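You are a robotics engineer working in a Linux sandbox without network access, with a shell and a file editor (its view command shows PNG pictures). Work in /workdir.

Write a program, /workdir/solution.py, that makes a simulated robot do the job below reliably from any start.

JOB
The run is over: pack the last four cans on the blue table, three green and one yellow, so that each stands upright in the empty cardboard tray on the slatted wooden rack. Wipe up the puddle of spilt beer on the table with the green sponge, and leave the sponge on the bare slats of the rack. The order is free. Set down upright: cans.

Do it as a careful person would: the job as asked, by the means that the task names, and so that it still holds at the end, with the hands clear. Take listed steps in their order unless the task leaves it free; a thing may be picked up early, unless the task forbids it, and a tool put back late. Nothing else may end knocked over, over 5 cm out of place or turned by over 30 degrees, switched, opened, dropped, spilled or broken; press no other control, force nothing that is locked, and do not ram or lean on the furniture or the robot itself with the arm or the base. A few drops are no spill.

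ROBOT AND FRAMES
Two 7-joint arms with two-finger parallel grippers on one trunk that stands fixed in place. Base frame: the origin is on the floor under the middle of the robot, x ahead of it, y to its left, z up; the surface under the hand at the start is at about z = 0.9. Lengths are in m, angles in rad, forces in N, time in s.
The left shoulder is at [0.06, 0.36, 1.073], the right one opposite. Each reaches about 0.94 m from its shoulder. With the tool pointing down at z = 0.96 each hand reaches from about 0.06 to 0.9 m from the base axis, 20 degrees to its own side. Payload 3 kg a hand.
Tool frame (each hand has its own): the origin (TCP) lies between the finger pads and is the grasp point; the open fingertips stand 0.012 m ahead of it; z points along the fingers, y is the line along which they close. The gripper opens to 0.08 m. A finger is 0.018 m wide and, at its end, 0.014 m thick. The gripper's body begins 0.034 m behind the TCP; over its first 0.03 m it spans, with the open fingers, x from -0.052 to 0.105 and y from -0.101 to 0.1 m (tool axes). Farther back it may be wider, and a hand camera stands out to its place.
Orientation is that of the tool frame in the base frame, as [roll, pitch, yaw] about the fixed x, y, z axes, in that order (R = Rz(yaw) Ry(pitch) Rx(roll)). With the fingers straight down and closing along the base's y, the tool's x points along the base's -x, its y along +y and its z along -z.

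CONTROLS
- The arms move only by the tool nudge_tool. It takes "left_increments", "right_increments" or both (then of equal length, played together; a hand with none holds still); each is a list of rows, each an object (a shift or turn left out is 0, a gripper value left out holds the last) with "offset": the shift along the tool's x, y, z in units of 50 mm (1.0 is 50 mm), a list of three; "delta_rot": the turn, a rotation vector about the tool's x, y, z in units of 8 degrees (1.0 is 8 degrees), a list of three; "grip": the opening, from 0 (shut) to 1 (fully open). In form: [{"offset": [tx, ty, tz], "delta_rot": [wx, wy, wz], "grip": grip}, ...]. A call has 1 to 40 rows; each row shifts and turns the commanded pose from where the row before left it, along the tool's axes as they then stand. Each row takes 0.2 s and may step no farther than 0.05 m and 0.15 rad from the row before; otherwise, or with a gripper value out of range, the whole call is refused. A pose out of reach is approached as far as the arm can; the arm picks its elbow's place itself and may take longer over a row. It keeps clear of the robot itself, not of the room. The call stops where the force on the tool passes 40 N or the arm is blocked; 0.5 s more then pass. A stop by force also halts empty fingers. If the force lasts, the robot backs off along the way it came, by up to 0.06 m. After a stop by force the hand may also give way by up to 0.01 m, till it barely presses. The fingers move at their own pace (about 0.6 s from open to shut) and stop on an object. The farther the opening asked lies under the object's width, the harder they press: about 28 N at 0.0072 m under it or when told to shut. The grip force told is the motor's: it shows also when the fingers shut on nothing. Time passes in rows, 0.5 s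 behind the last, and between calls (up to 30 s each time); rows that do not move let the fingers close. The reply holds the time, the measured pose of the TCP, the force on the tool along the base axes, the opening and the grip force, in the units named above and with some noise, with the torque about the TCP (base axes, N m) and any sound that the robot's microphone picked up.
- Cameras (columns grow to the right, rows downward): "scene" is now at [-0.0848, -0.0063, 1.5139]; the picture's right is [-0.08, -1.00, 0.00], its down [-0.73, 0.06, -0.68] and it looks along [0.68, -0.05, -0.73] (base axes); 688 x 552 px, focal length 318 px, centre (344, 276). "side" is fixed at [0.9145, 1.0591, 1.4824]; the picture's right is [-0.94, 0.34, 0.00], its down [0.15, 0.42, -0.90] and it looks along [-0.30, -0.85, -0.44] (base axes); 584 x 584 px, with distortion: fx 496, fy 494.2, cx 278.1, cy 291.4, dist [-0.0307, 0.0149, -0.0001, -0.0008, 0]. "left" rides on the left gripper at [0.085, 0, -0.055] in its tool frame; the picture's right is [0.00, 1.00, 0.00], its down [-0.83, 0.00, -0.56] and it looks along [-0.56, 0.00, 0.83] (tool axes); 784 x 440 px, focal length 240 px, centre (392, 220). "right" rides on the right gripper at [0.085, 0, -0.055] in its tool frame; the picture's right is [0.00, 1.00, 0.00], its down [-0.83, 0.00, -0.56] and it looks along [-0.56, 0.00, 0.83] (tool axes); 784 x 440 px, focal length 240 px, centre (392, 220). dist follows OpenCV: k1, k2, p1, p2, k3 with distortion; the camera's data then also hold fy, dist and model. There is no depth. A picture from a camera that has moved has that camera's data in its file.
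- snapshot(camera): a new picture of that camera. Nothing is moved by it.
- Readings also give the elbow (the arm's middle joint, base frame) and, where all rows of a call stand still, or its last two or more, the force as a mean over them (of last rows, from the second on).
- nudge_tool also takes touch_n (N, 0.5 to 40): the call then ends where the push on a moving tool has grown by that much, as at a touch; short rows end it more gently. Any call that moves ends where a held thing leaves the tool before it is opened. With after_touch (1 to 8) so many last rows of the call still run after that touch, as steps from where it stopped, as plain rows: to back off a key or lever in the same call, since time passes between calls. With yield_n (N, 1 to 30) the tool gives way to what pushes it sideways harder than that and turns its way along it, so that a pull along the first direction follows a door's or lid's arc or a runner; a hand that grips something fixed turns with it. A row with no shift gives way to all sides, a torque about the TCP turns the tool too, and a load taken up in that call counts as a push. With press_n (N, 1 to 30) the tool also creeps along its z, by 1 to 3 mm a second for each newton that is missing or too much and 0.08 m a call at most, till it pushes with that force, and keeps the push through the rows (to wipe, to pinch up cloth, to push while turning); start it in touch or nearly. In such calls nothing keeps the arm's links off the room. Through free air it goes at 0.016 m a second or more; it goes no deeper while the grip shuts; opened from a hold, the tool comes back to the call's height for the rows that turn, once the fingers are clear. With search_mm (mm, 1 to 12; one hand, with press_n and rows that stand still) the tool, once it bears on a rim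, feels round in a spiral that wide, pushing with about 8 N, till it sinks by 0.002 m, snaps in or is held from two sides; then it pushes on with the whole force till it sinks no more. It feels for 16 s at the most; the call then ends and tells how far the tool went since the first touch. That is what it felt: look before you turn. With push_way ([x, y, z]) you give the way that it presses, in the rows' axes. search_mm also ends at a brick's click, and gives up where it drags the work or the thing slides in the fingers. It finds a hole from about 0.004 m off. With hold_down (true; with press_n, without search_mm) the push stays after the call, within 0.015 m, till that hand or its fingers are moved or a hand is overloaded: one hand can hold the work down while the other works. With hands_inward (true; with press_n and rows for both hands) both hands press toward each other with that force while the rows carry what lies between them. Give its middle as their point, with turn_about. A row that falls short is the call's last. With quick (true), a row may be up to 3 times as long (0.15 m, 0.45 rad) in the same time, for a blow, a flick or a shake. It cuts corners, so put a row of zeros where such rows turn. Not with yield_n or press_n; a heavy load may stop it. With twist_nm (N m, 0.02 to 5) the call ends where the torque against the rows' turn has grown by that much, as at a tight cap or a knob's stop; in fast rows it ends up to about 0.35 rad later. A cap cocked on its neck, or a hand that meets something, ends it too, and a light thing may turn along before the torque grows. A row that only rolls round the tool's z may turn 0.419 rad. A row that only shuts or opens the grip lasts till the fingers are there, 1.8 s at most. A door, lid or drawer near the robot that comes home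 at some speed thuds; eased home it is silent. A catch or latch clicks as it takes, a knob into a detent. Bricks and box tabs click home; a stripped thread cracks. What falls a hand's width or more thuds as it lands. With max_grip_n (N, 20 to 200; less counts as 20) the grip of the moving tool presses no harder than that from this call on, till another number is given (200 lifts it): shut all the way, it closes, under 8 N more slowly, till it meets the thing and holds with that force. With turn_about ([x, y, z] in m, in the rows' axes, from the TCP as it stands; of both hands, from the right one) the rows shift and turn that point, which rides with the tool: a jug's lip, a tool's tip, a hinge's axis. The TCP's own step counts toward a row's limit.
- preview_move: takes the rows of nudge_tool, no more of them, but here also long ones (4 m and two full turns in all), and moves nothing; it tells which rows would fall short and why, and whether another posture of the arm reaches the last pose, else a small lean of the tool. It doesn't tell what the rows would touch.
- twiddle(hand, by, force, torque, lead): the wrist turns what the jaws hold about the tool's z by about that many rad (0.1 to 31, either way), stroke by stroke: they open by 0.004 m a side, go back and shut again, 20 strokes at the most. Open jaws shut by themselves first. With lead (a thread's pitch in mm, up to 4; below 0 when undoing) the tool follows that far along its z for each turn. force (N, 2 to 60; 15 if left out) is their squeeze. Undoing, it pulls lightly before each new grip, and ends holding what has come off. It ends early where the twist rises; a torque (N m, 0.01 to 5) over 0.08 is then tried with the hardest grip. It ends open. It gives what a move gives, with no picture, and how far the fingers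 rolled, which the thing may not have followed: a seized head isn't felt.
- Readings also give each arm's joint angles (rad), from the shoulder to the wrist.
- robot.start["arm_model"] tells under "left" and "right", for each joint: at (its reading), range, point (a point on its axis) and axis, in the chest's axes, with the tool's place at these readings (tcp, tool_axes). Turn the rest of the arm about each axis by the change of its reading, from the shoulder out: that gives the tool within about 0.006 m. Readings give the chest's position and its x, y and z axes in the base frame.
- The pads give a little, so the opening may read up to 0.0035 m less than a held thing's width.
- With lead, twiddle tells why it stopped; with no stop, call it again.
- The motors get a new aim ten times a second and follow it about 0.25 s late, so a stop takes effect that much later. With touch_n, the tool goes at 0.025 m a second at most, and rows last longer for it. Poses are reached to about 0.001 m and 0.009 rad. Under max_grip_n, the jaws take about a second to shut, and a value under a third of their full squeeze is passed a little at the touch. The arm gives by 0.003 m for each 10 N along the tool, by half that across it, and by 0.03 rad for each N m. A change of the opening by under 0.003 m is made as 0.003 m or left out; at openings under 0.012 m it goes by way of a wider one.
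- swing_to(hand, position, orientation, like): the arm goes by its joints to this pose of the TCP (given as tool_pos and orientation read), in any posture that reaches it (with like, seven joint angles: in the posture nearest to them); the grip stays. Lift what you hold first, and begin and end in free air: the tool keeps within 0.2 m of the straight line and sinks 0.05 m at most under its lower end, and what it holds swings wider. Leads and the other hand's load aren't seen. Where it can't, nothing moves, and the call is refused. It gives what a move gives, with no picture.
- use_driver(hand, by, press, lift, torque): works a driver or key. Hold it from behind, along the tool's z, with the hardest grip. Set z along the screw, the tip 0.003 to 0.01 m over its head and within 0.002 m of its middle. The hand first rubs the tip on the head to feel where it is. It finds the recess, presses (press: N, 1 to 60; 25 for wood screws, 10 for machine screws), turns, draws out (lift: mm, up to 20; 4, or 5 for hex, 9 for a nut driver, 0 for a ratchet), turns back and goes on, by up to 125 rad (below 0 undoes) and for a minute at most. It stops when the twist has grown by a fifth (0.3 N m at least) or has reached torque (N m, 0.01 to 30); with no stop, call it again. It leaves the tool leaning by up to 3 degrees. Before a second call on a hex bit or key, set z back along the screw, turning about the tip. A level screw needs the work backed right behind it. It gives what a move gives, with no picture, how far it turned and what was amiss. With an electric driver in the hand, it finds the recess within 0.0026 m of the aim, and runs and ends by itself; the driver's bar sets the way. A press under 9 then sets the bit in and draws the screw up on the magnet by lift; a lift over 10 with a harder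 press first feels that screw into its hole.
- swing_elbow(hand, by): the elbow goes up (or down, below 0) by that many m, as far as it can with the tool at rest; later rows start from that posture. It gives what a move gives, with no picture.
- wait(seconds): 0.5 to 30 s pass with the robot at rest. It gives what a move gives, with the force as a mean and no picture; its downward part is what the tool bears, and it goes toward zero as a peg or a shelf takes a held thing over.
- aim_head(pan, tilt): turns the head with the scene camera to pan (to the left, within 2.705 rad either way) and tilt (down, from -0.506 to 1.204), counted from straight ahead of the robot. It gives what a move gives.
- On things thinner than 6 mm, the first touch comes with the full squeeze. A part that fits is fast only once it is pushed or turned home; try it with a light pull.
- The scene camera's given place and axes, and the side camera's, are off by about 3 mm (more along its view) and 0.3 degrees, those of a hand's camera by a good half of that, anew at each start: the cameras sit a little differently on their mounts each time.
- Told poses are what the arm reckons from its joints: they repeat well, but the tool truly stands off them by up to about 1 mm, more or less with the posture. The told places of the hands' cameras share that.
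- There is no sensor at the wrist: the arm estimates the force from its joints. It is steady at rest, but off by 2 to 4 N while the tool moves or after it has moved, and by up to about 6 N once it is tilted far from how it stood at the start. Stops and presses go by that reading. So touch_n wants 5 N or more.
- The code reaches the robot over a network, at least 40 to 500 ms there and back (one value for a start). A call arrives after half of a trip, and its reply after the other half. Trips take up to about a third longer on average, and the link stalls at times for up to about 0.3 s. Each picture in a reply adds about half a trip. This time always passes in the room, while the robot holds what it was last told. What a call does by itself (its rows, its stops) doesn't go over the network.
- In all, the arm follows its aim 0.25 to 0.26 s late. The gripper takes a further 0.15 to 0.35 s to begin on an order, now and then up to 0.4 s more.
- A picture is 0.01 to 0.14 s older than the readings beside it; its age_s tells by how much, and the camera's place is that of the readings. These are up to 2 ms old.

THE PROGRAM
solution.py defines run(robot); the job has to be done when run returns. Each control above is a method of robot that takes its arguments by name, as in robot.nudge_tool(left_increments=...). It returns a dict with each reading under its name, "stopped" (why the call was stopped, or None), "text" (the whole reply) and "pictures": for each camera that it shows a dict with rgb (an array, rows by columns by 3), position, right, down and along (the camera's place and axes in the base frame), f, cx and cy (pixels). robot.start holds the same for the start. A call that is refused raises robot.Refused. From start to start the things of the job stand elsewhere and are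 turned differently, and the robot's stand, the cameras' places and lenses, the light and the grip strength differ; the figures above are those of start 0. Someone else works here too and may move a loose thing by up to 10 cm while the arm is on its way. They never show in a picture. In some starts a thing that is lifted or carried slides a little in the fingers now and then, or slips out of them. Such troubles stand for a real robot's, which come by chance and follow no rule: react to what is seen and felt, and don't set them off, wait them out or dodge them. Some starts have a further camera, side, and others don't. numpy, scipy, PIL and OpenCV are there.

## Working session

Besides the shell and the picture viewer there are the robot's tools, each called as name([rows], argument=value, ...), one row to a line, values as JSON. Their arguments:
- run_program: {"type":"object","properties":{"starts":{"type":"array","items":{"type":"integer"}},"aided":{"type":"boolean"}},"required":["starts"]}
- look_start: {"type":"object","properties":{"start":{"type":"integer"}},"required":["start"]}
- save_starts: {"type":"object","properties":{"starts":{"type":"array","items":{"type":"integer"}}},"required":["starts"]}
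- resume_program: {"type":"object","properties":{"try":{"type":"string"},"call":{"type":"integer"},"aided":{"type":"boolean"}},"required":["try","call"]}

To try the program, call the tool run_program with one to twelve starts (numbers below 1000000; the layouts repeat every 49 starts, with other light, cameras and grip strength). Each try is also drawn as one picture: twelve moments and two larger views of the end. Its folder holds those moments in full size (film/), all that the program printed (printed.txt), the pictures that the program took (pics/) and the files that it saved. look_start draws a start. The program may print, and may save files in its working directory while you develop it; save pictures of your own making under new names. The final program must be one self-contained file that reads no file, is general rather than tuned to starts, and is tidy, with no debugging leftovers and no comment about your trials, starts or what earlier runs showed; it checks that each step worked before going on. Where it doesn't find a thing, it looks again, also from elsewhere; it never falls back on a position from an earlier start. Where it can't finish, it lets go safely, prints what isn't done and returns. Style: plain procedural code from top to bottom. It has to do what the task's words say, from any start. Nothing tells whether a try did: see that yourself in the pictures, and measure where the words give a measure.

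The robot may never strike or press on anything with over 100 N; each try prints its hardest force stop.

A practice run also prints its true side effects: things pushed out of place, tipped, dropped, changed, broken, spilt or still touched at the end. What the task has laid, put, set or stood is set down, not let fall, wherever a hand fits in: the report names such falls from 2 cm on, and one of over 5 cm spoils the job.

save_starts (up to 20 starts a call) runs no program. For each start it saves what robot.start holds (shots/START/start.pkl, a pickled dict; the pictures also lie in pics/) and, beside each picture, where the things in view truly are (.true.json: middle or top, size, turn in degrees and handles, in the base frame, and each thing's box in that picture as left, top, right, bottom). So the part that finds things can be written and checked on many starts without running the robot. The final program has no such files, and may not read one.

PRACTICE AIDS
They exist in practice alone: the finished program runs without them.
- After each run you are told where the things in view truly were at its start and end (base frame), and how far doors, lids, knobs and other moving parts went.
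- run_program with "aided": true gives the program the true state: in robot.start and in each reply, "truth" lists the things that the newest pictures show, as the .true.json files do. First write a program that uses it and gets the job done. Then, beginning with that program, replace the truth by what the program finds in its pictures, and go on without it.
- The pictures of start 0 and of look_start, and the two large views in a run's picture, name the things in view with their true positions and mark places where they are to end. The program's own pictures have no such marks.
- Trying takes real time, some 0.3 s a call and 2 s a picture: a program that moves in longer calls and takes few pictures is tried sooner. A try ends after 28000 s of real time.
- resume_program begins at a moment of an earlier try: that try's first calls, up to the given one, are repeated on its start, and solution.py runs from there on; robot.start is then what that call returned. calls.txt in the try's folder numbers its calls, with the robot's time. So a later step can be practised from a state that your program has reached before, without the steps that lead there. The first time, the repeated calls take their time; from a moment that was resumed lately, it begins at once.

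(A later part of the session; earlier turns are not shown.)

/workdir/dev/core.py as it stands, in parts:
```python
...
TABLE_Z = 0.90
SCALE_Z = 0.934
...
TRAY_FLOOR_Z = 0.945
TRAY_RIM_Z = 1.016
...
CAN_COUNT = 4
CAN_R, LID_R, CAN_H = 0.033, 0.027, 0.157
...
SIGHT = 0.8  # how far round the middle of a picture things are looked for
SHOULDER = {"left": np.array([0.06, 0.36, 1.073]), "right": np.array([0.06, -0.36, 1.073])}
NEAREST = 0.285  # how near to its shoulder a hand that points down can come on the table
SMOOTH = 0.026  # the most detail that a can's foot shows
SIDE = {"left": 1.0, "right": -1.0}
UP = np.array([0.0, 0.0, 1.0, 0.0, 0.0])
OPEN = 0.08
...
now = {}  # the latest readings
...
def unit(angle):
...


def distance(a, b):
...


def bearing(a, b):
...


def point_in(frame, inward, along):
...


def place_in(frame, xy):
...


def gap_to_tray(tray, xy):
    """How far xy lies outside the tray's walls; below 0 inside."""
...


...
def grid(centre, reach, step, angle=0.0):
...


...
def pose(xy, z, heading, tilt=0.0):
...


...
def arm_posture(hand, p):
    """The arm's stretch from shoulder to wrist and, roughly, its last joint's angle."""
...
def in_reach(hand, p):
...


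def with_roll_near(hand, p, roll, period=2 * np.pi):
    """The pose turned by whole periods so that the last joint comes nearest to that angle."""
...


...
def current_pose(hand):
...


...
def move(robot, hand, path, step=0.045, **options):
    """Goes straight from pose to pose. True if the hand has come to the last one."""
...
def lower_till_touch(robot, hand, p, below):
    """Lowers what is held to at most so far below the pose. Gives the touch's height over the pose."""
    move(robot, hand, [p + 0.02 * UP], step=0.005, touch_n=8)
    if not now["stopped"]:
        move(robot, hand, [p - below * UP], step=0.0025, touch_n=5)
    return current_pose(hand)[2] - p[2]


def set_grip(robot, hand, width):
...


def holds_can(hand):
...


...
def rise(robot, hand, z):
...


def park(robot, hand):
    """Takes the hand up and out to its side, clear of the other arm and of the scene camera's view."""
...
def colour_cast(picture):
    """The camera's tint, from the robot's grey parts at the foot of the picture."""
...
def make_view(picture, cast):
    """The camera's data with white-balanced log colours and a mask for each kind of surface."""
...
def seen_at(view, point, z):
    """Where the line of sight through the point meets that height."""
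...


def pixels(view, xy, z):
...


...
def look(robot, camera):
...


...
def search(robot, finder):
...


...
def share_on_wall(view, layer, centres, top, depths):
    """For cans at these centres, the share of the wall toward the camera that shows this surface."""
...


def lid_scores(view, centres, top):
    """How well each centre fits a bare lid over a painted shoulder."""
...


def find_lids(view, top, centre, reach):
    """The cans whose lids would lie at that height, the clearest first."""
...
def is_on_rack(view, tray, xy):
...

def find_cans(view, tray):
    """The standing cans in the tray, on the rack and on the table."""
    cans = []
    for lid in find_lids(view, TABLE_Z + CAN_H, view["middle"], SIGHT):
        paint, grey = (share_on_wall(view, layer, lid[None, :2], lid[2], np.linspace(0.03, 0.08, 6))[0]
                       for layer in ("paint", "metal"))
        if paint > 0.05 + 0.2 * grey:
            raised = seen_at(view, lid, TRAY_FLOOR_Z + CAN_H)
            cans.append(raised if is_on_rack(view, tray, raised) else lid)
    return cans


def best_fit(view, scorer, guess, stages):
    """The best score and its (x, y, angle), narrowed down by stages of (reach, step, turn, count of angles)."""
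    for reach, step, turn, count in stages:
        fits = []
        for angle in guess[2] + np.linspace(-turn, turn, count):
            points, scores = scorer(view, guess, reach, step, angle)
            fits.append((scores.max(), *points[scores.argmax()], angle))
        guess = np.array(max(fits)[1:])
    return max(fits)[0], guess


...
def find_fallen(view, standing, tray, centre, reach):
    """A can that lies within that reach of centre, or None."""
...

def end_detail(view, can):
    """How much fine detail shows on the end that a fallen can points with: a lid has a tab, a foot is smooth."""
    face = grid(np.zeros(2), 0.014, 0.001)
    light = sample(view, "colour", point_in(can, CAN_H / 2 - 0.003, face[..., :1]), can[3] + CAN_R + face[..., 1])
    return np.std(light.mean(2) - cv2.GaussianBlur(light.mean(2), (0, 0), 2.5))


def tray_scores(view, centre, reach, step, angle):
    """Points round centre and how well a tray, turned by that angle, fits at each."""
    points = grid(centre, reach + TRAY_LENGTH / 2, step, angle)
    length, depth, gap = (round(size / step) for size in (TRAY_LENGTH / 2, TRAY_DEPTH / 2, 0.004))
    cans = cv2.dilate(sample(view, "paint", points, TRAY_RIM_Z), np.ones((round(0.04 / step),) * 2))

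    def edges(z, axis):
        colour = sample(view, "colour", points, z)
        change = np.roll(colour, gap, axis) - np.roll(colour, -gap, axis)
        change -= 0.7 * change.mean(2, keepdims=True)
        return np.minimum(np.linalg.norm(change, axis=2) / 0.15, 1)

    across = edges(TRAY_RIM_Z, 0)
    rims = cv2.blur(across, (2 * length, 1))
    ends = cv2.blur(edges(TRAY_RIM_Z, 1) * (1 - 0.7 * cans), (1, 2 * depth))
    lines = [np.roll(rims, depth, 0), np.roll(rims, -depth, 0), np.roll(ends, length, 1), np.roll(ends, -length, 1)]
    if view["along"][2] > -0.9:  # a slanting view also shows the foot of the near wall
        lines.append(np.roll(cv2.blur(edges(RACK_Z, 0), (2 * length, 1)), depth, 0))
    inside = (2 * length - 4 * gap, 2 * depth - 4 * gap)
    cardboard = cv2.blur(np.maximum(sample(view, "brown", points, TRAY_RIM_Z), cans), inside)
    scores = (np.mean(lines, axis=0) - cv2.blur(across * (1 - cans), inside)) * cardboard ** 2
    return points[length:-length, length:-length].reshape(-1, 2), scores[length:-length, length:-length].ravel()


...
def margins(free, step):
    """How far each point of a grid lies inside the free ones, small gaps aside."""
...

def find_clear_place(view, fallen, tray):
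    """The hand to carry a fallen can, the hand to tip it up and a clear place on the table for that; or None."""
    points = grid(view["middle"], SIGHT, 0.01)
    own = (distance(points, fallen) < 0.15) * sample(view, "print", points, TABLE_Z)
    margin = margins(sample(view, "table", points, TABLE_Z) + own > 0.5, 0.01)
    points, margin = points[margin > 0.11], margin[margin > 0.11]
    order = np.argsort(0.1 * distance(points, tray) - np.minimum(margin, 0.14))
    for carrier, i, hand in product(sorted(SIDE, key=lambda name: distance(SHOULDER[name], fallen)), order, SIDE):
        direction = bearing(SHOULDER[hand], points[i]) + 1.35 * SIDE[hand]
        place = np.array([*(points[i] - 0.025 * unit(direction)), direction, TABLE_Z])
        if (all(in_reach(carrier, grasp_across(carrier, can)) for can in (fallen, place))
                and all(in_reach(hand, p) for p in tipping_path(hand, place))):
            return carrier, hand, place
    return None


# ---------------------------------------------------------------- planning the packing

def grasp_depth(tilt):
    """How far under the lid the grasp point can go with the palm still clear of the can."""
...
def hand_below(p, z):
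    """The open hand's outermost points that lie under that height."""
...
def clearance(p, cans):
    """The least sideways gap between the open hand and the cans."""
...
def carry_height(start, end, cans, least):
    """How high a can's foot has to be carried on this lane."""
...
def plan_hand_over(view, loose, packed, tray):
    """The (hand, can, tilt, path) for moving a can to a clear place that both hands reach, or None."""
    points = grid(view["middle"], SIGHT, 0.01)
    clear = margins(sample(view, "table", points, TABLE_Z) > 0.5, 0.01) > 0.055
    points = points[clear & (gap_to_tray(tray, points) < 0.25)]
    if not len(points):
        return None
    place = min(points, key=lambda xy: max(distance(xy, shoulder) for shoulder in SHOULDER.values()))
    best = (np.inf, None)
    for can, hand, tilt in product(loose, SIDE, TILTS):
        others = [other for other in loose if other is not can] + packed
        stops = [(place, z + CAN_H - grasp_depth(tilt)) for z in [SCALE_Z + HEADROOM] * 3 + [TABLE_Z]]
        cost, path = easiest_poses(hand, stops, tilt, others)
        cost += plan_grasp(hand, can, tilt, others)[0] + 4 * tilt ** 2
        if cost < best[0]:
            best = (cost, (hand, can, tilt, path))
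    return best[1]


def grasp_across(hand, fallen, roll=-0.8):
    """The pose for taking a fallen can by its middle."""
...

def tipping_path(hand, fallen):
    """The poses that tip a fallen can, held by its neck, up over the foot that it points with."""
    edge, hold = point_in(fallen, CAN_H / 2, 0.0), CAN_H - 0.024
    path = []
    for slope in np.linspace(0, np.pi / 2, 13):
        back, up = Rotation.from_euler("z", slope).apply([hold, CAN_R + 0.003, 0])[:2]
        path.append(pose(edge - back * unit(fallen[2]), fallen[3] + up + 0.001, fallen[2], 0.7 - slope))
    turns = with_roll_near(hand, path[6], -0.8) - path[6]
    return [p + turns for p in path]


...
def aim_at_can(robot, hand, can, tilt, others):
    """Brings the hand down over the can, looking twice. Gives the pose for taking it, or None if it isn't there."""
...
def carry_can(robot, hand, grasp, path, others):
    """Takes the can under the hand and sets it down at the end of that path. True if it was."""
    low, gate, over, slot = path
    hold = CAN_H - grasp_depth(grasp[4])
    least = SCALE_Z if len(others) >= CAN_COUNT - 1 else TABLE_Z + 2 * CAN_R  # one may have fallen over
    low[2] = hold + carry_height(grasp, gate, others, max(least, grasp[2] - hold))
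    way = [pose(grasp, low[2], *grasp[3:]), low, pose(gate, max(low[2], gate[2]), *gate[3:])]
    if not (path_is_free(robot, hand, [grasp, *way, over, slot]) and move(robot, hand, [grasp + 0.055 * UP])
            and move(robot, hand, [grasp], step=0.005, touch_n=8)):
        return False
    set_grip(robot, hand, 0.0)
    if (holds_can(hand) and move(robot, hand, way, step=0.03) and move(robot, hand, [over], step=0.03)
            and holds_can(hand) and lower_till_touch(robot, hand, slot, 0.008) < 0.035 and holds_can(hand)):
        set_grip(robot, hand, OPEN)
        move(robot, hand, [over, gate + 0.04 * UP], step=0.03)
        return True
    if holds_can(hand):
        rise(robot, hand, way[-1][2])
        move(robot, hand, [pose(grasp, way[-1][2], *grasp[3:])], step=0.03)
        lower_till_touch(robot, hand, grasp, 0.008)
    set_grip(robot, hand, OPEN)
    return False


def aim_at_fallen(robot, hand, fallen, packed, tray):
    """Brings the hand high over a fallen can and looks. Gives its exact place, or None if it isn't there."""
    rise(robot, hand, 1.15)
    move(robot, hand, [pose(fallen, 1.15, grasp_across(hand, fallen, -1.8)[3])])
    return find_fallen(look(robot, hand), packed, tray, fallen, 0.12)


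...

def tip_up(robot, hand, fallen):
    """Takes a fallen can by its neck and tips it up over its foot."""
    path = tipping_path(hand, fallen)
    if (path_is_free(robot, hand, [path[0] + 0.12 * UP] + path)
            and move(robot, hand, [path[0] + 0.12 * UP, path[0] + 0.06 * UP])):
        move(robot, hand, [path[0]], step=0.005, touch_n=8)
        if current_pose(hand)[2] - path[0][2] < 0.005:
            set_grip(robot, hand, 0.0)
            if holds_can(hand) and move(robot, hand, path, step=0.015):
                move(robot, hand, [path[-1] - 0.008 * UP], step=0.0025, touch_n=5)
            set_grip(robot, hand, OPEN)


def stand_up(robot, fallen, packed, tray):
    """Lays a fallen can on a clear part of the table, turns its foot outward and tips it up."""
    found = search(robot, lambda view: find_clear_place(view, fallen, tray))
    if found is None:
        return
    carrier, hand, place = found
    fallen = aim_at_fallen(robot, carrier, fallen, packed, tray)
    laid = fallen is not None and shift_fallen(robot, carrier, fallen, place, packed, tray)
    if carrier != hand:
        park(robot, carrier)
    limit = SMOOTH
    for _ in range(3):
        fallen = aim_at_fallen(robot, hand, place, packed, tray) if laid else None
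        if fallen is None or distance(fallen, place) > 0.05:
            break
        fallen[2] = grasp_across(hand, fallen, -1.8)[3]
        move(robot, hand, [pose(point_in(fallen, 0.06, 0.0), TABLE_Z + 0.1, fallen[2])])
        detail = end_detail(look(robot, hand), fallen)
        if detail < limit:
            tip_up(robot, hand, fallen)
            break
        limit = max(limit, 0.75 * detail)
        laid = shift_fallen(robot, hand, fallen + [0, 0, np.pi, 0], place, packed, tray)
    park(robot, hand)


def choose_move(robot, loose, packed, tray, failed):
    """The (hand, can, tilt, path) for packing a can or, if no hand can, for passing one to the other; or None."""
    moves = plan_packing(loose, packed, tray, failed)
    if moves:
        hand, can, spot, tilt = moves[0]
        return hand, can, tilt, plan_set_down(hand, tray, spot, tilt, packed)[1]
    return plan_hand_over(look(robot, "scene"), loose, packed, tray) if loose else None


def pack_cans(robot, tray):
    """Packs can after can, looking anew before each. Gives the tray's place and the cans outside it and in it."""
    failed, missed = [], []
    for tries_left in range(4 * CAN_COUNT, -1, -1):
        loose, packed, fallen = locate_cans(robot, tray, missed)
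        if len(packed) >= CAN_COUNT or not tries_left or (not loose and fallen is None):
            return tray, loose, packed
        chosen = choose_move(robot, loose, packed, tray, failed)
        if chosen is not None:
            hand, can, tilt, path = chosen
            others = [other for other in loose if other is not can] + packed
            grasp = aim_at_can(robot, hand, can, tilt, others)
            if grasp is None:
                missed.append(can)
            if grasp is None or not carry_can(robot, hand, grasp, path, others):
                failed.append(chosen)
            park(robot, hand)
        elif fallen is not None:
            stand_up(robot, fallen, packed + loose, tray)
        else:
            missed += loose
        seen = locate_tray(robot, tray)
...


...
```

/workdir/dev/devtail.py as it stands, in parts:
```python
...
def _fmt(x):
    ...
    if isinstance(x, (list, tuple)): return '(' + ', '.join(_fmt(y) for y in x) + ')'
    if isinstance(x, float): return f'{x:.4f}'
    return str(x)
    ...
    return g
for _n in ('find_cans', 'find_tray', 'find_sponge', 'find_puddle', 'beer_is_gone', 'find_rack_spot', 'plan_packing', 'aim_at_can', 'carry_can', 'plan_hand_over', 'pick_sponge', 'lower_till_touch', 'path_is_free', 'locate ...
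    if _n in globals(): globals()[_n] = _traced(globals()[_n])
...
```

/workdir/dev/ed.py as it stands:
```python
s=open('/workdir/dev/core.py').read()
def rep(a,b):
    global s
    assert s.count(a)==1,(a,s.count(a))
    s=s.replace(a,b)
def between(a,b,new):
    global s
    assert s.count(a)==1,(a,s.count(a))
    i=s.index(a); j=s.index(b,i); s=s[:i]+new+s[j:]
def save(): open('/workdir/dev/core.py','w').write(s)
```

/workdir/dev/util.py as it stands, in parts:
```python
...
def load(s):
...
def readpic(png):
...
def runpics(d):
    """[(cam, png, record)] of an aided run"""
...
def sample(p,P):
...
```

```bash
cd /workdir/dev; cat > ev_ph.py <<'E'
from data import *
import core, sys
from core import *
rows=[]; ims=[]
for d in sorted(glob.glob('/workdir/runs/01[6-9]_*')+glob.glob('/workdir/runs/02*')):
    s=int(d.split('start')[-1]); _,tr=load(s%49); tray=np.array([*tr['tray'],tr['tray_ang']])
    try: P=runpics(d)
    except Exception as e: continue
    cast=colour_cast(readpic(d+'/pics/000_scene.png')); last=None
    for cam,f,r in P:
        if cam!='scene': continue
        T=[t for t in r['truth'] if t['name'].endswith(' can')]
        key=str([np.round(t['centre'],2) for t in T])
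        if key==last: continue
        last=key
        p=readpic(f); v=make_view(p,cast)
        up=[np.array(t['centre']) for t in T if t.get('tilt',0)<10]
        for lid in find_lids(v,TABLE_Z+CAN_H,v['middle'],SIGHT):
            paint,grey=(share_on_wall(v,l,lid[None,:2],lid[2],np.linspace(.03,.08,6))[0] for l in('paint','metal'))
            if not paint>.05+.2*grey: continue
            raised=seen_at(v,lid,TRAY_FLOOR_Z+CAN_H); onr=is_on_rack(v,tray,raised); c=raised if onr else lid
            true=min([distance(c,u) for u in up],default=1)<.04
            tab=share_on_wall(v,'table',c[None,:2],c[2],np.linspace(.03,.08,6))[0]
            tab2=share_on_wall(v,'table',c[None,:2],c[2],np.linspace(.08,.13,6))[0]
            pr=share_on_wall(v,'print',c[None,:2],c[2],np.linspace(.02,.08,6))[0]
            pr2=share_on_wall(v,'print',c[None,:2],c[2],np.linspace(.08,.13,6))[0]
            sc=lid_scores(v,lid[None,:2],lid[2])[0]
            rows.append((true,onr,sc,paint,grey,tab,tab2,pr,pr2))
            if not true:
                print(f[14:],np.round(c,2),onr,np.round(rows[-1][2:],2))
                u=pixels(v,c[None,:2],c[2])[0].astype(int); im=cv2.copyMakeBorder(p['rgb'],60,60,60,60,0)[u[1]+20:u[1]+120,u[0]+10:u[0]+110].copy(); im=cv2.resize(im,None,fx=2,fy=2); cv2.circle(im,(100,80),3,(255,0,0),-1); ims.append(im)
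R=np.array(rows,float)
for onr in (0,1):
    m=(R[:,0]==1)&(R[:,1]==onr); print('true, on rack',onr,m.sum()); print(np.round(np.percentile(R[m,2:],[0,1,5,50,95,99,100],axis=0),2))
import util; util.grid(ims[:18],6,'a.png')
E
python ev_ph.py
```

```text
017_start102/pics/024_scene.png [0.43 0.01 1.06] False [0.4  0.71 0.05 0.07 0.41 0.71 0.08]
017_start102/pics/052_scene.png [0.43 0.01 1.06] False [0.47 0.7  0.05 0.08 0.41 0.7  0.07]
017_start102/pics/074_scene.png [0.42 0.02 1.06] False [0.58 0.54 0.1  0.19 0.37 0.62 0.04]
017_start102/pics/103_scene.png [0.42 0.02 1.06] False [0.57 0.58 0.07 0.18 0.39 0.64 0.04]
018_start120/pics/087_scene.png [0.42 0.04 1.06] False [0.52 0.35 0.3  0.22 0.16 0.49 0.08]
018_start120/pics/087_scene.png [0.42 0.13 1.06] False [0.38 0.27 0.08 0.5  0.78 0.35 0.  ]
018_start120/pics/108_scene.png [0.42 0.04 1.06] False [0.54 0.47 0.31 0.11 0.15 0.58 0.14]
018_start120/pics/108_scene.png [0.42 0.13 1.06] False [0.41 0.28 0.08 0.48 0.78 0.36 0.  ]
018_start121/pics/095_scene.png [ 0.59 -0.12  1.06] False [0.92 0.29 0.23 0.   0.   0.7  0.59]
019_start105/pics/097_scene.png [0.44 0.2  1.06] False [0.92 0.64 0.02 0.23 0.96 0.71 0.  ]
019_start106/pics/138_scene.png [0.45 0.17 1.06] False [0.69 0.62 0.03 0.   0.57 0.68 0.06]
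true, on rack 0 495
[[0.42 0.26 0.   0.   0.   0.54 0.29]
 [0.62 0.27 0.01 0.   0.   0.57 0.34]
 [0.73 0.3  0.02 0.   0.   0.59 0.37]
 [0.99 0.54 0.12 0.   0.   0.71 0.59]
 [1.   0.71 0.26 0.35 0.27 0.87 0.76]
 [1.   0.78 0.31 0.41 0.46 0.89 0.8 ]
 [1.   0.81 0.32 0.45 0.51 0.9  0.83]]
true, on rack 1 455
[[0.57 0.17 0.   0.   0.   0.23 0.08]
 [0.75 0.21 0.   0.   0.   0.4  0.17]
 [0.81 0.27 0.   0.   0.   0.52 0.19]
 [0.96 0.44 0.14 0.   0.   0.6  0.26]
 [1.   0.96 0.21 0.33 0.13 0.82 0.4 ]
 [1.   0.98 0.33 0.34 0.14 0.84 0.49]
 [1.   0.98 0.47 0.35 0.18 0.84 0.67]]
```

View /workdir/dev/a.png

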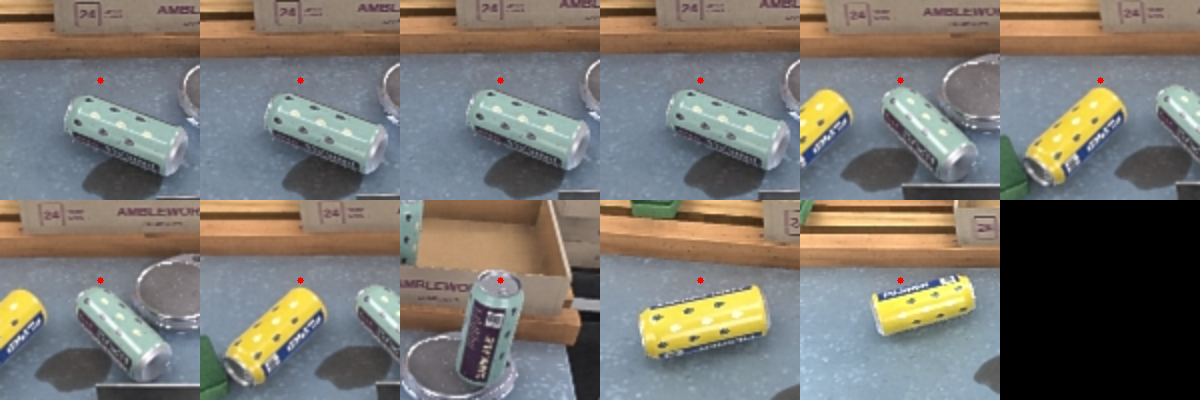

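```bash
cd /workdir/dev; cat > fal_data.py <<'E'
from data import *
import core
from core import *
def lying(runs=('01[4789]_*','02*')):
    for d in sorted(sum([glob.glob('/workdir/runs/'+r) for r in runs],[])):
        try: P=runpics(d)
        except Exception as e: continue
        last=None
        for cam,f,r in P:
            if cam=='scene' or 'now' not in r: continue
            tcp=np.array(r['now'][cam+'_tool_pos'])
            for t in r['truth']:
                if t['name'].endswith(' can') and t.get('tilt',0)>85 and abs(t['centre'][2]-.933)<.003 and distance(np.array(t['centre']),tcp)<.08 and tcp[2]<1.17:
                    key=str(np.round([*t['centre'],*tcp],2))
                    if key==last: continue
                    last=key
                    p=readpic(f); yield f,p,make_view(p,colour_cast(readpic(d+f'/pics/000_{cam}.png'))),np.array([*t['centre'][:2],np.radians(t['yaw']+90),.9]),tcp
if __name__=='__main__':
    import util; A=[];B=[]
    for f,p,v,can,tcp in lying():
        if tcp[2]>1.1:
            pts=point_in(can,np.arange(-.1,.1,.001)[None,:,None],np.arange(-.05,.05,.001)[:,None,None])
            A.append(cv2.remap(p['rgb'],pixels(v,pts,.935),None,cv2.INTER_LINEAR))
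        else:
            s=np.sign(place_in(can,v['position'])[0]); c=can+[0,0,(s<0)*np.pi,0]
            face=grid(np.zeros(2),.04,.0008)
            B.append(cv2.remap(p['rgb'],pixels(v,point_in(c,CAN_H/2-.003,face[...,1:]),.933-face[...,0]),None,cv2.INTER_LINEAR)[:100,:100])
    print(len(A),len(B)); util.grid(A[::2][:30],6,'m1.png'); util.grid(B[:48],12,'m2.png')
    cv2.imwrite('a.png',np.vstack([cv2.imread('m1.png'),cv2.imread('m2.png')]))
E
python fal_data.py
```

```text
126 54
```

View /workdir/dev/a.png

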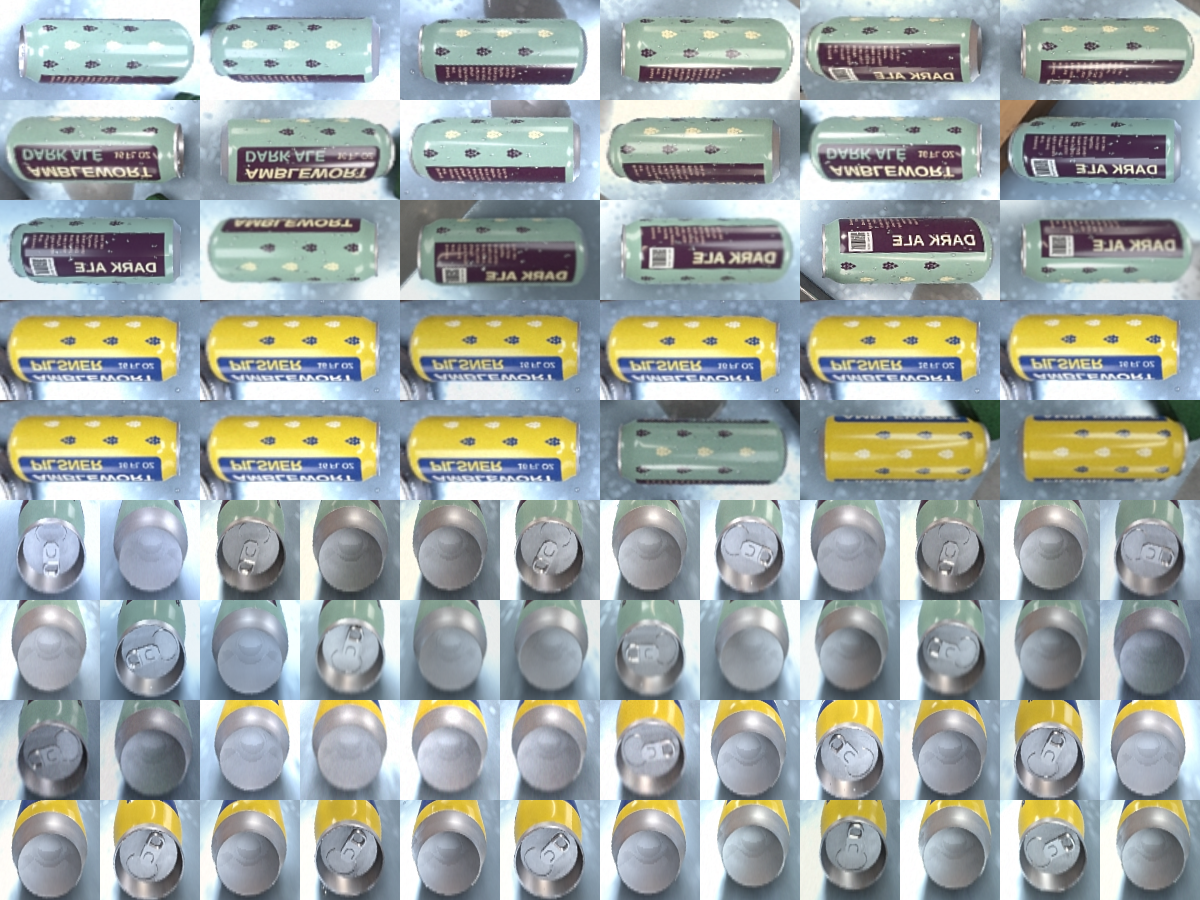

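```bash
cd /workdir/dev; cat > ev_end.py <<'E'
from fal_data import *
import util
def feat(v,c):
    face=grid(np.zeros(2),.018,.001)
    L=sample(v,'colour',point_in(c,CAN_H/2-.003,face[...,:1]),c[3]+CAN_R+.003+face[...,1]).mean(2)
    L=L-cv2.GaussianBlur(L,(0,0),2.0)
    return np.sqrt(cv2.cornerMinEigenVal(L,15)[7:-7,7:-7].max())
R=[]; rng=np.random.default_rng(0)
for f,p,v,can,tcp in lying():
    if tcp[2]>1.1: continue
    s=np.sign(place_in(can,v['position'])[0]); c=can+[0,0,(s<0)*np.pi,0]
    F=[feat(v,c+[*rng.uniform(-.005,.005,2),rng.uniform(-.04,.04),0]) for _ in range(20)]
    O=[end_detail(v,c+[*rng.uniform(-.005,.005,2),rng.uniform(-.04,.04),0]) for _ in range(20)]
    R.append((s,min(F),np.median(F),max(F),min(O),np.median(O),max(O)))
R=np.array(R)
for s in(-1,1): print(s,(R[:,0]==s).sum()); print(np.round(np.percentile(R[R[:,0]==s,1:],[0,10,50,90,100],axis=0),4))
E
python ev_end.py
```

```text
-1 24
[[0.013  0.0157 0.0201 0.0127 0.0152 0.0249]
 [0.017  0.0195 0.0258 0.0169 0.02   0.0304]
 [0.0697 0.0906 0.1052 0.055  0.0683 0.0888]
 [0.1135 0.1415 0.1571 0.0737 0.0842 0.1178]
 [0.1368 0.1685 0.1848 0.0796 0.0967 0.1724]]
1 30
[[0.0131 0.0157 0.021  0.012  0.0154 0.0257]
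 [0.0156 0.0177 0.0249 0.0139 0.0181 0.0304]
 [0.024  0.0319 0.0423 0.0201 0.033  0.048 ]
 [0.0321 0.0425 0.0557 0.0261 0.0476 0.058 ]
 [0.0665 0.1101 0.1211 0.0477 0.0592 0.0935]]
```

```bash
cd /workdir/dev; cat >> ev_end.py <<'E'
R=R[np.argsort(R[:,2])]
for r in R[24:44]: print(np.round(r[1:],3))
E
python ev_end.py | tail -20
```

```text
[0.026 0.033 0.043 0.021 0.037 0.046]
[0.028 0.033 0.045 0.02  0.033 0.044]
[0.027 0.034 0.043 0.02  0.039 0.049]
[0.028 0.034 0.051 0.021 0.03  0.047]
[0.025 0.036 0.046 0.023 0.034 0.049]
[0.029 0.036 0.051 0.02  0.035 0.047]
[0.028 0.037 0.048 0.02  0.047 0.056]
[0.024 0.038 0.048 0.024 0.03  0.048]
[0.052 0.059 0.081 0.043 0.064 0.109]
[0.054 0.068 0.083 0.04  0.047 0.057]
[0.059 0.078 0.087 0.045 0.052 0.07 ]
[0.074 0.078 0.098 0.062 0.081 0.097]
[0.058 0.078 0.095 0.043 0.053 0.09 ]
[0.071 0.081 0.085 0.051 0.062 0.076]
[0.073 0.089 0.098 0.059 0.065 0.074]
[0.076 0.09  0.099 0.054 0.069 0.075]
[0.067 0.091 0.103 0.045 0.059 0.093]
[0.068 0.091 0.111 0.056 0.069 0.097]
[0.066 0.101 0.12  0.062 0.071 0.09 ]
[0.059 0.11  0.121 0.048 0.056 0.07 ]
```

```bash
cd /workdir/dev; cp core.py core_v3.py; python - <<'E'
from ed import *
rep("SMOOTH = 0.026  # the most detail that a can's foot shows\n","")
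between("def find_cans(view, tray):","def best_fit(",'''def find_cans(view, tray):
    """The standing cans in the tray, on the rack and on the table."""
    cans = []
    for lid in find_lids(view, TABLE_Z + CAN_H, view["middle"], SIGHT):
        paint, grey, low_print = (
            share_on_wall(view, layer, lid[None, :2], lid[2], depth + np.linspace(0, 0.05, 6))[0]
            for layer, depth in (("paint", 0.03), ("metal", 0.03), ("print", 0.08)))
        raised = seen_at(view, lid, TRAY_FLOOR_Z + CAN_H)
        on_rack = is_on_rack(view, tray, raised)
        if paint > 0.05 + 0.2 * grey and (on_rack or low_print > 0.2):
            cans.append(raised if on_rack else lid)
    return cans


''')
between("def end_detail(view, can):","def tray_scores(",'''def end_detail(view, can):
    """How sharp the corners are on the end that a fallen can points with: a lid has a tab, a foot is smooth."""
    face = grid(np.array([0.0, can[3] + CAN_R + 0.003]), 0.018, 0.001)
    light = sample(view, "colour", point_in(can, CAN_H / 2 - 0.003, face[..., :1]), face[..., 1]).mean(2)
    return cv2.cornerMinEigenVal(light - cv2.GaussianBlur(light, (0, 0), 2.0), 15)[7:-7, 7:-7].max()


''')
between("def find_clear_place(view, fallen, tray):","# ---------------------------------------------------------------- planning the packing",'''def find_clear_place(view, fallen, tray):
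    """The hand to carry a fallen can, the hand to tip it up, a clear place on the table for that and the freest
    point next to the can; or None."""
    points = grid(view["middle"], SIGHT, 0.01)
    own = (distance(points, fallen) < 0.15) * sample(view, "print", points, TABLE_Z)
    margin = margins(sample(view, "table", points, TABLE_Z) + own > 0.5, 0.01)
    costs = 0.1 * distance(points, tray) - np.minimum(margin, 0.14)
    aside = points.reshape(-1, 2)[np.argmin(costs + (distance(points, fallen) > 0.05))]
    clear = points[margin > 0.11][np.argsort(costs[margin > 0.11])]
    for carrier, xy, hand in product(sorted(SIDE, key=lambda name: distance(SHOULDER[name], fallen)), clear, SIDE):
        direction = bearing(SHOULDER[hand], xy) + 1.35 * SIDE[hand]
        place = np.array([*(xy - 0.025 * unit(direction)), direction, TABLE_Z])
        if (all(in_reach(carrier, grasp_across(carrier, can)) for can in (fallen, place))
                and all(in_reach(hand, p) for p in tipping_path(hand, place))):
            return carrier, hand, place, aside
    return None


''')
rep('''def tipping_path(hand, fallen):''','''def plan_shift(hand, fallen, place, standing, tray):
    """The poses for taking a fallen can and for laying it on the place, pointing as that does if the wrist allows.

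    None if the hand doesn't fit round the can.
    """
    def fits(p):
        outside = gap_to_tray(tray, hand_below(p, TRAY_RIM_Z - 0.005)) * np.sign(gap_to_tray(tray, fallen))
        return in_reach(hand, p) and clearance(p, standing) > 0.003 and outside.min() > 0.003

    def laid(p):
        return with_roll_near(hand, pose(place, grasp_across(hand, place)[2], place[2] + p[3] - fallen[2]), -0.8)

    grasps = [p for p in (grasp_across(hand, fallen, roll) for roll in (-2.4, 0.75)) if fits(p)]
    if not grasps:
        return None
    grasp = min(grasps, key=lambda p: max(abs(arm_posture(hand, q)[1] + 0.8) for q in (p, laid(p))))
    return grasp, laid(grasp) if in_reach(hand, laid(grasp)) else grasp_across(hand, place)


def tipping_path(hand, fallen):''')
rep('''    least = SCALE_Z if len(others) >= CAN_COUNT - 1 else TABLE_Z + 2 * CAN_R  # one may have fallen over
    low[2] = hold + carry_height(grasp, gate, others, max(least, grasp[2] - hold))
''','''    low[2] = hold + carry_height(grasp, gate, others, max(SCALE_Z, grasp[2] - hold))
''')
between("def aim_at_fallen(robot, hand, fallen, packed, tray):","def tip_up(",'''def aim_at_fallen(robot, hand, fallen, standing, tray):
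    """Brings the hand high over a fallen can and looks. Gives its exact place, or None if it isn't there."""
    rise(robot, hand, 1.15)
    move(robot, hand, [pose(fallen, 1.15, grasp_across(hand, fallen, -1.8)[3])])
    exact = find_fallen(look(robot, hand), standing, tray, fallen, 0.12)
    if exact is not None:
        exact[2] += np.pi * np.round((fallen[2] - exact[2]) / np.pi)
    return exact


def roll_fallen(robot, hand, fallen, aside, standing):
    """Rolls a fallen can a little way toward that point, under the fingertips."""
    direction = fallen[2] + np.copysign(np.pi / 2, place_in(fallen, aside)[1])
    xy, z = fallen[:2] - 0.02 * unit(direction), fallen[3] + 2 * CAN_R + 0.011
    for heading, tilt in ((direction, -0.3), (direction + np.pi, 0.3)):
        start = with_roll_near(hand, pose(xy, z, heading, tilt), -0.8)
        if in_reach(hand, start) and clearance(start, standing) > 0.003:
            rise(robot, hand, 1.15)
            if move(robot, hand, [pose(start, 1.15, *start[3:]), start + 0.06 * UP]):
                z += lower_till_touch(robot, hand, start, 0.008)
                if now["stopped"] and z - start[2] < 0.035:
                    move(robot, hand, [pose(xy + 0.06 * unit(direction), z, *start[3:])], step=0.008, press_n=5)
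            return


def shift_fallen(robot, hand, fallen, place, aside, standing, tray):
    """Lays a fallen can on the place, rolling it clear first if it can't be taken. True if it was laid there."""
    for slack in (0.008, 0.008, 0.04):  # in the end a can that lies higher, or the top of one, is taken too
        fallen = aim_at_fallen(robot, hand, fallen, standing, tray)
        if fallen is None:
            return False
        grasp, end = plan_shift(hand, fallen, place, standing, tray) or (None, None)
        if grasp is not None and move(robot, hand, [pose(grasp, 1.15, grasp[3])]):
            if move(robot, hand, [grasp + 0.07 * UP], step=0.02, touch_n=8):
                move(robot, hand, [grasp], step=0.005, touch_n=8)
            if current_pose(hand)[2] - grasp[2] < slack:
                break
        roll_fallen(robot, hand, fallen, aside, standing)
    else:
        return False
    z = current_pose(hand)[2] + 0.015
    if distance(fallen, place) > 0.03:
        z = max(z, 0.06 + (TRAY_FLOOR_Z + CAN_H if gap_to_tray(tray, fallen) < 0 else SCALE_Z))
    set_grip(robot, hand, 0.0)
    way = [pose(grasp, z, grasp[3]), pose(end, z, grasp[3]), pose(end, z, end[3])]
    arrived = holds_can(hand) and move(robot, hand, way, step=0.03)
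    if holds_can(hand):
        lower_till_touch(robot, hand, pose(current_pose(hand), end[2], current_pose(hand)[3]), 0.008)
    set_grip(robot, hand, OPEN)
    return arrived


def points_with_foot(robot, hand, fallen):
    """Looks closely at both ends of a fallen can. True if the one that it points with is its foot."""
    details = []
    for can in (fallen, fallen + [0, 0, np.pi, 0]):
        p = with_roll_near(hand, pose(point_in(can, 0.06, 0.0), TABLE_Z + 0.1, can[2]), -0.3)
        move(robot, hand, [p + 0.12 * UP, p])
        details.append(end_detail(look(robot, hand), can))
        rise(robot, hand, p[2] + 0.12)
    return details[0] < details[1]


''')
rep('''    move(robot, hand, [p + 0.02 * UP], step=0.005, touch_n=8)
    if not now["stopped"]:
''','''    move(robot, hand, [pose(p, min(p[2] + 0.02, current_pose(hand)[2]), *p[3:])], step=0.005, touch_n=8)
    if not now["stopped"]:
''')
between("def stand_up(robot, fallen, packed, tray):","def choose_move(",'''def stand_up(robot, fallen, standing, tray):
    """Lays a fallen can on a clear part of the table, turns its foot outward and tips it up."""
    found = search(robot, lambda view: find_clear_place(view, fallen, tray))
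    if found is None:
        return
    carrier, hand, place, aside = found
    laid = shift_fallen(robot, carrier, fallen, place, aside, standing, tray)
    if carrier != hand:
        park(robot, carrier)
    fallen = aim_at_fallen(robot, hand, place, standing, tray) if laid else None
    if fallen is not None and not points_with_foot(robot, hand, fallen):
        laid = shift_fallen(robot, hand, fallen + [0, 0, np.pi, 0], place, aside, standing, tray)
        fallen = aim_at_fallen(robot, hand, place, standing, tray) if laid else None
    if fallen is not None and distance(fallen, place) < 0.05:
        tip_up(robot, hand, fallen)
    park(robot, hand)


''')
rep('''            others = [other for other in loose if other is not can] + packed
            grasp = aim_at_can(robot, hand, can, tilt, others)
''','''            others = [other for other in loose if other is not can] + packed
            if fallen is not None:
                others += [np.append(point_in(fallen, way, 0.0), fallen[3] + 2 * CAN_R) for way in (-0.06, 0, 0.06)]
            grasp = aim_at_can(robot, hand, can, tilt, others)
''')
rep('''            stand_up(robot, fallen, packed + loose, tray)
''','''            stand_up(robot, fallen, packed + loose, tray)
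            missed = []
''')
rep("range(4 * CAN_COUNT, -1, -1)","range(5 * CAN_COUNT, -1, -1)")
save()
E
sed -i "s/'end_detail', /'end_detail', 'roll_fallen', 'points_with_foot', 'plan_shift', /" devtail.py
sed -i "s/if isinstance(x, float): return f'{x:.4f}'/if isinstance(x, (float, np.floating)): return f'{x:.4f}'/" devtail.py
grep -n "def carry_height" -A6 core.py; cat ev_all.py | head -40
```

```text
558:def carry_height(start, end, cans, least):
559-    """How high a can's foot has to be carried on this lane."""
560-    in_the_way = [can[2] for can in cans
561-                  if gap_to_lane(can, start[:2], end[:2]) < min(2 * CAN_R + 0.012, distance(can, start) - 0.002)]
562-    return max([least] + in_the_way) + HEADROOM
563-
564-
from data import *
from core import *
import time,sys
np.set_printoptions(suppress=True,linewidth=200)
P=[];S=[];H=[];PC=[]
for tag,cam,p,cans,sp,tr,nw in all_pics(runs=sys.argv[1] if len(sys.argv)>1 else '/workdir/runs/008_*'):
    tray=np.array([*tr['tray'],tr['tray_ang']])
    if cam=='scene':
        v=view_of(tag,cam,p)
        C=find_cans(v,tray)
        d=[min([distance(c,np.array(k[:2])) for k in cans]) for c in C]
        if len(C)!=len(cans) or max(d)>0.022: print('cans',tag,len(C),len(cans),np.round(d,3))
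        s=find_sponge(v); e=None
        if sp and nw is None or (sp and nw['left_gripper_width']>0.07):
            if s is None: print('no sponge',tag)
            else:
                K=np.array(sp['corners'])[:,:2]; l=max([K[1]-K[0],K[2]-K[1]],key=np.linalg.norm)
                e=s[:2]-sp['centre'][:2]; S.append([*e,np.degrees((s[2]-np.arctan2(l[1],l[0])+np.pi/2)%np.pi-np.pi/2),s[3]+0.016-sp['centre'][2]])
        pd=find_puddle(v)
        wiped=nw is not None and sp and sp['centre'][2]>0.94
        if pd is None and not wiped: print('no puddle',tag)
        if pd is not None:
            if wiped: print('false puddle',tag,pd[0].mean(0))
            w=(pd[0]-tr['o'])@tr['R']; P.append([*w.mean(0),*w.min(0),*w.max(0),len(w)*0.09]); site=pd[1]
            if e is not None: PC.append((pd[0].mean(0)-e-tr['o'])@tr['R'])
        elif wiped: print(tag,'gone',beer_is_gone(v,site),(sample(v,'beer',site[None],0.9)>.5).sum(),(sample(v,'table',site[None],0.9)>.5).mean().round(3))
        if nw is None:
            r=find_rack_spot(v,'left',tray)
            if r is None: print('no spot',tag)
            else: H.append((r[:2]-tr['o'])@tr['R'])
    elif nw is not None and sp and distance(np.array(nw[cam+'_tool_pos']),np.array(sp['centre']))<0.01 and nw[cam+'_gripper_width']>0.07 and nw[cam+'_tool_pos'][2]>0.96:
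        s=find_sponges(view_of(tag,cam,p),0.9,np.array(sp['centre']),0.12); K=np.array(sp['corners'])[:,:2]; l=max([K[1]-K[0],K[2]-K[1]],key=np.linalg.norm)
        pass
for n,x in (('puddle',P),('puddle corr',PC),('sponge',S),('spot',H)): print(n,len(x)); print(np.round(np.percentile(x,[0,5,50,95,100],axis=0),3))
```

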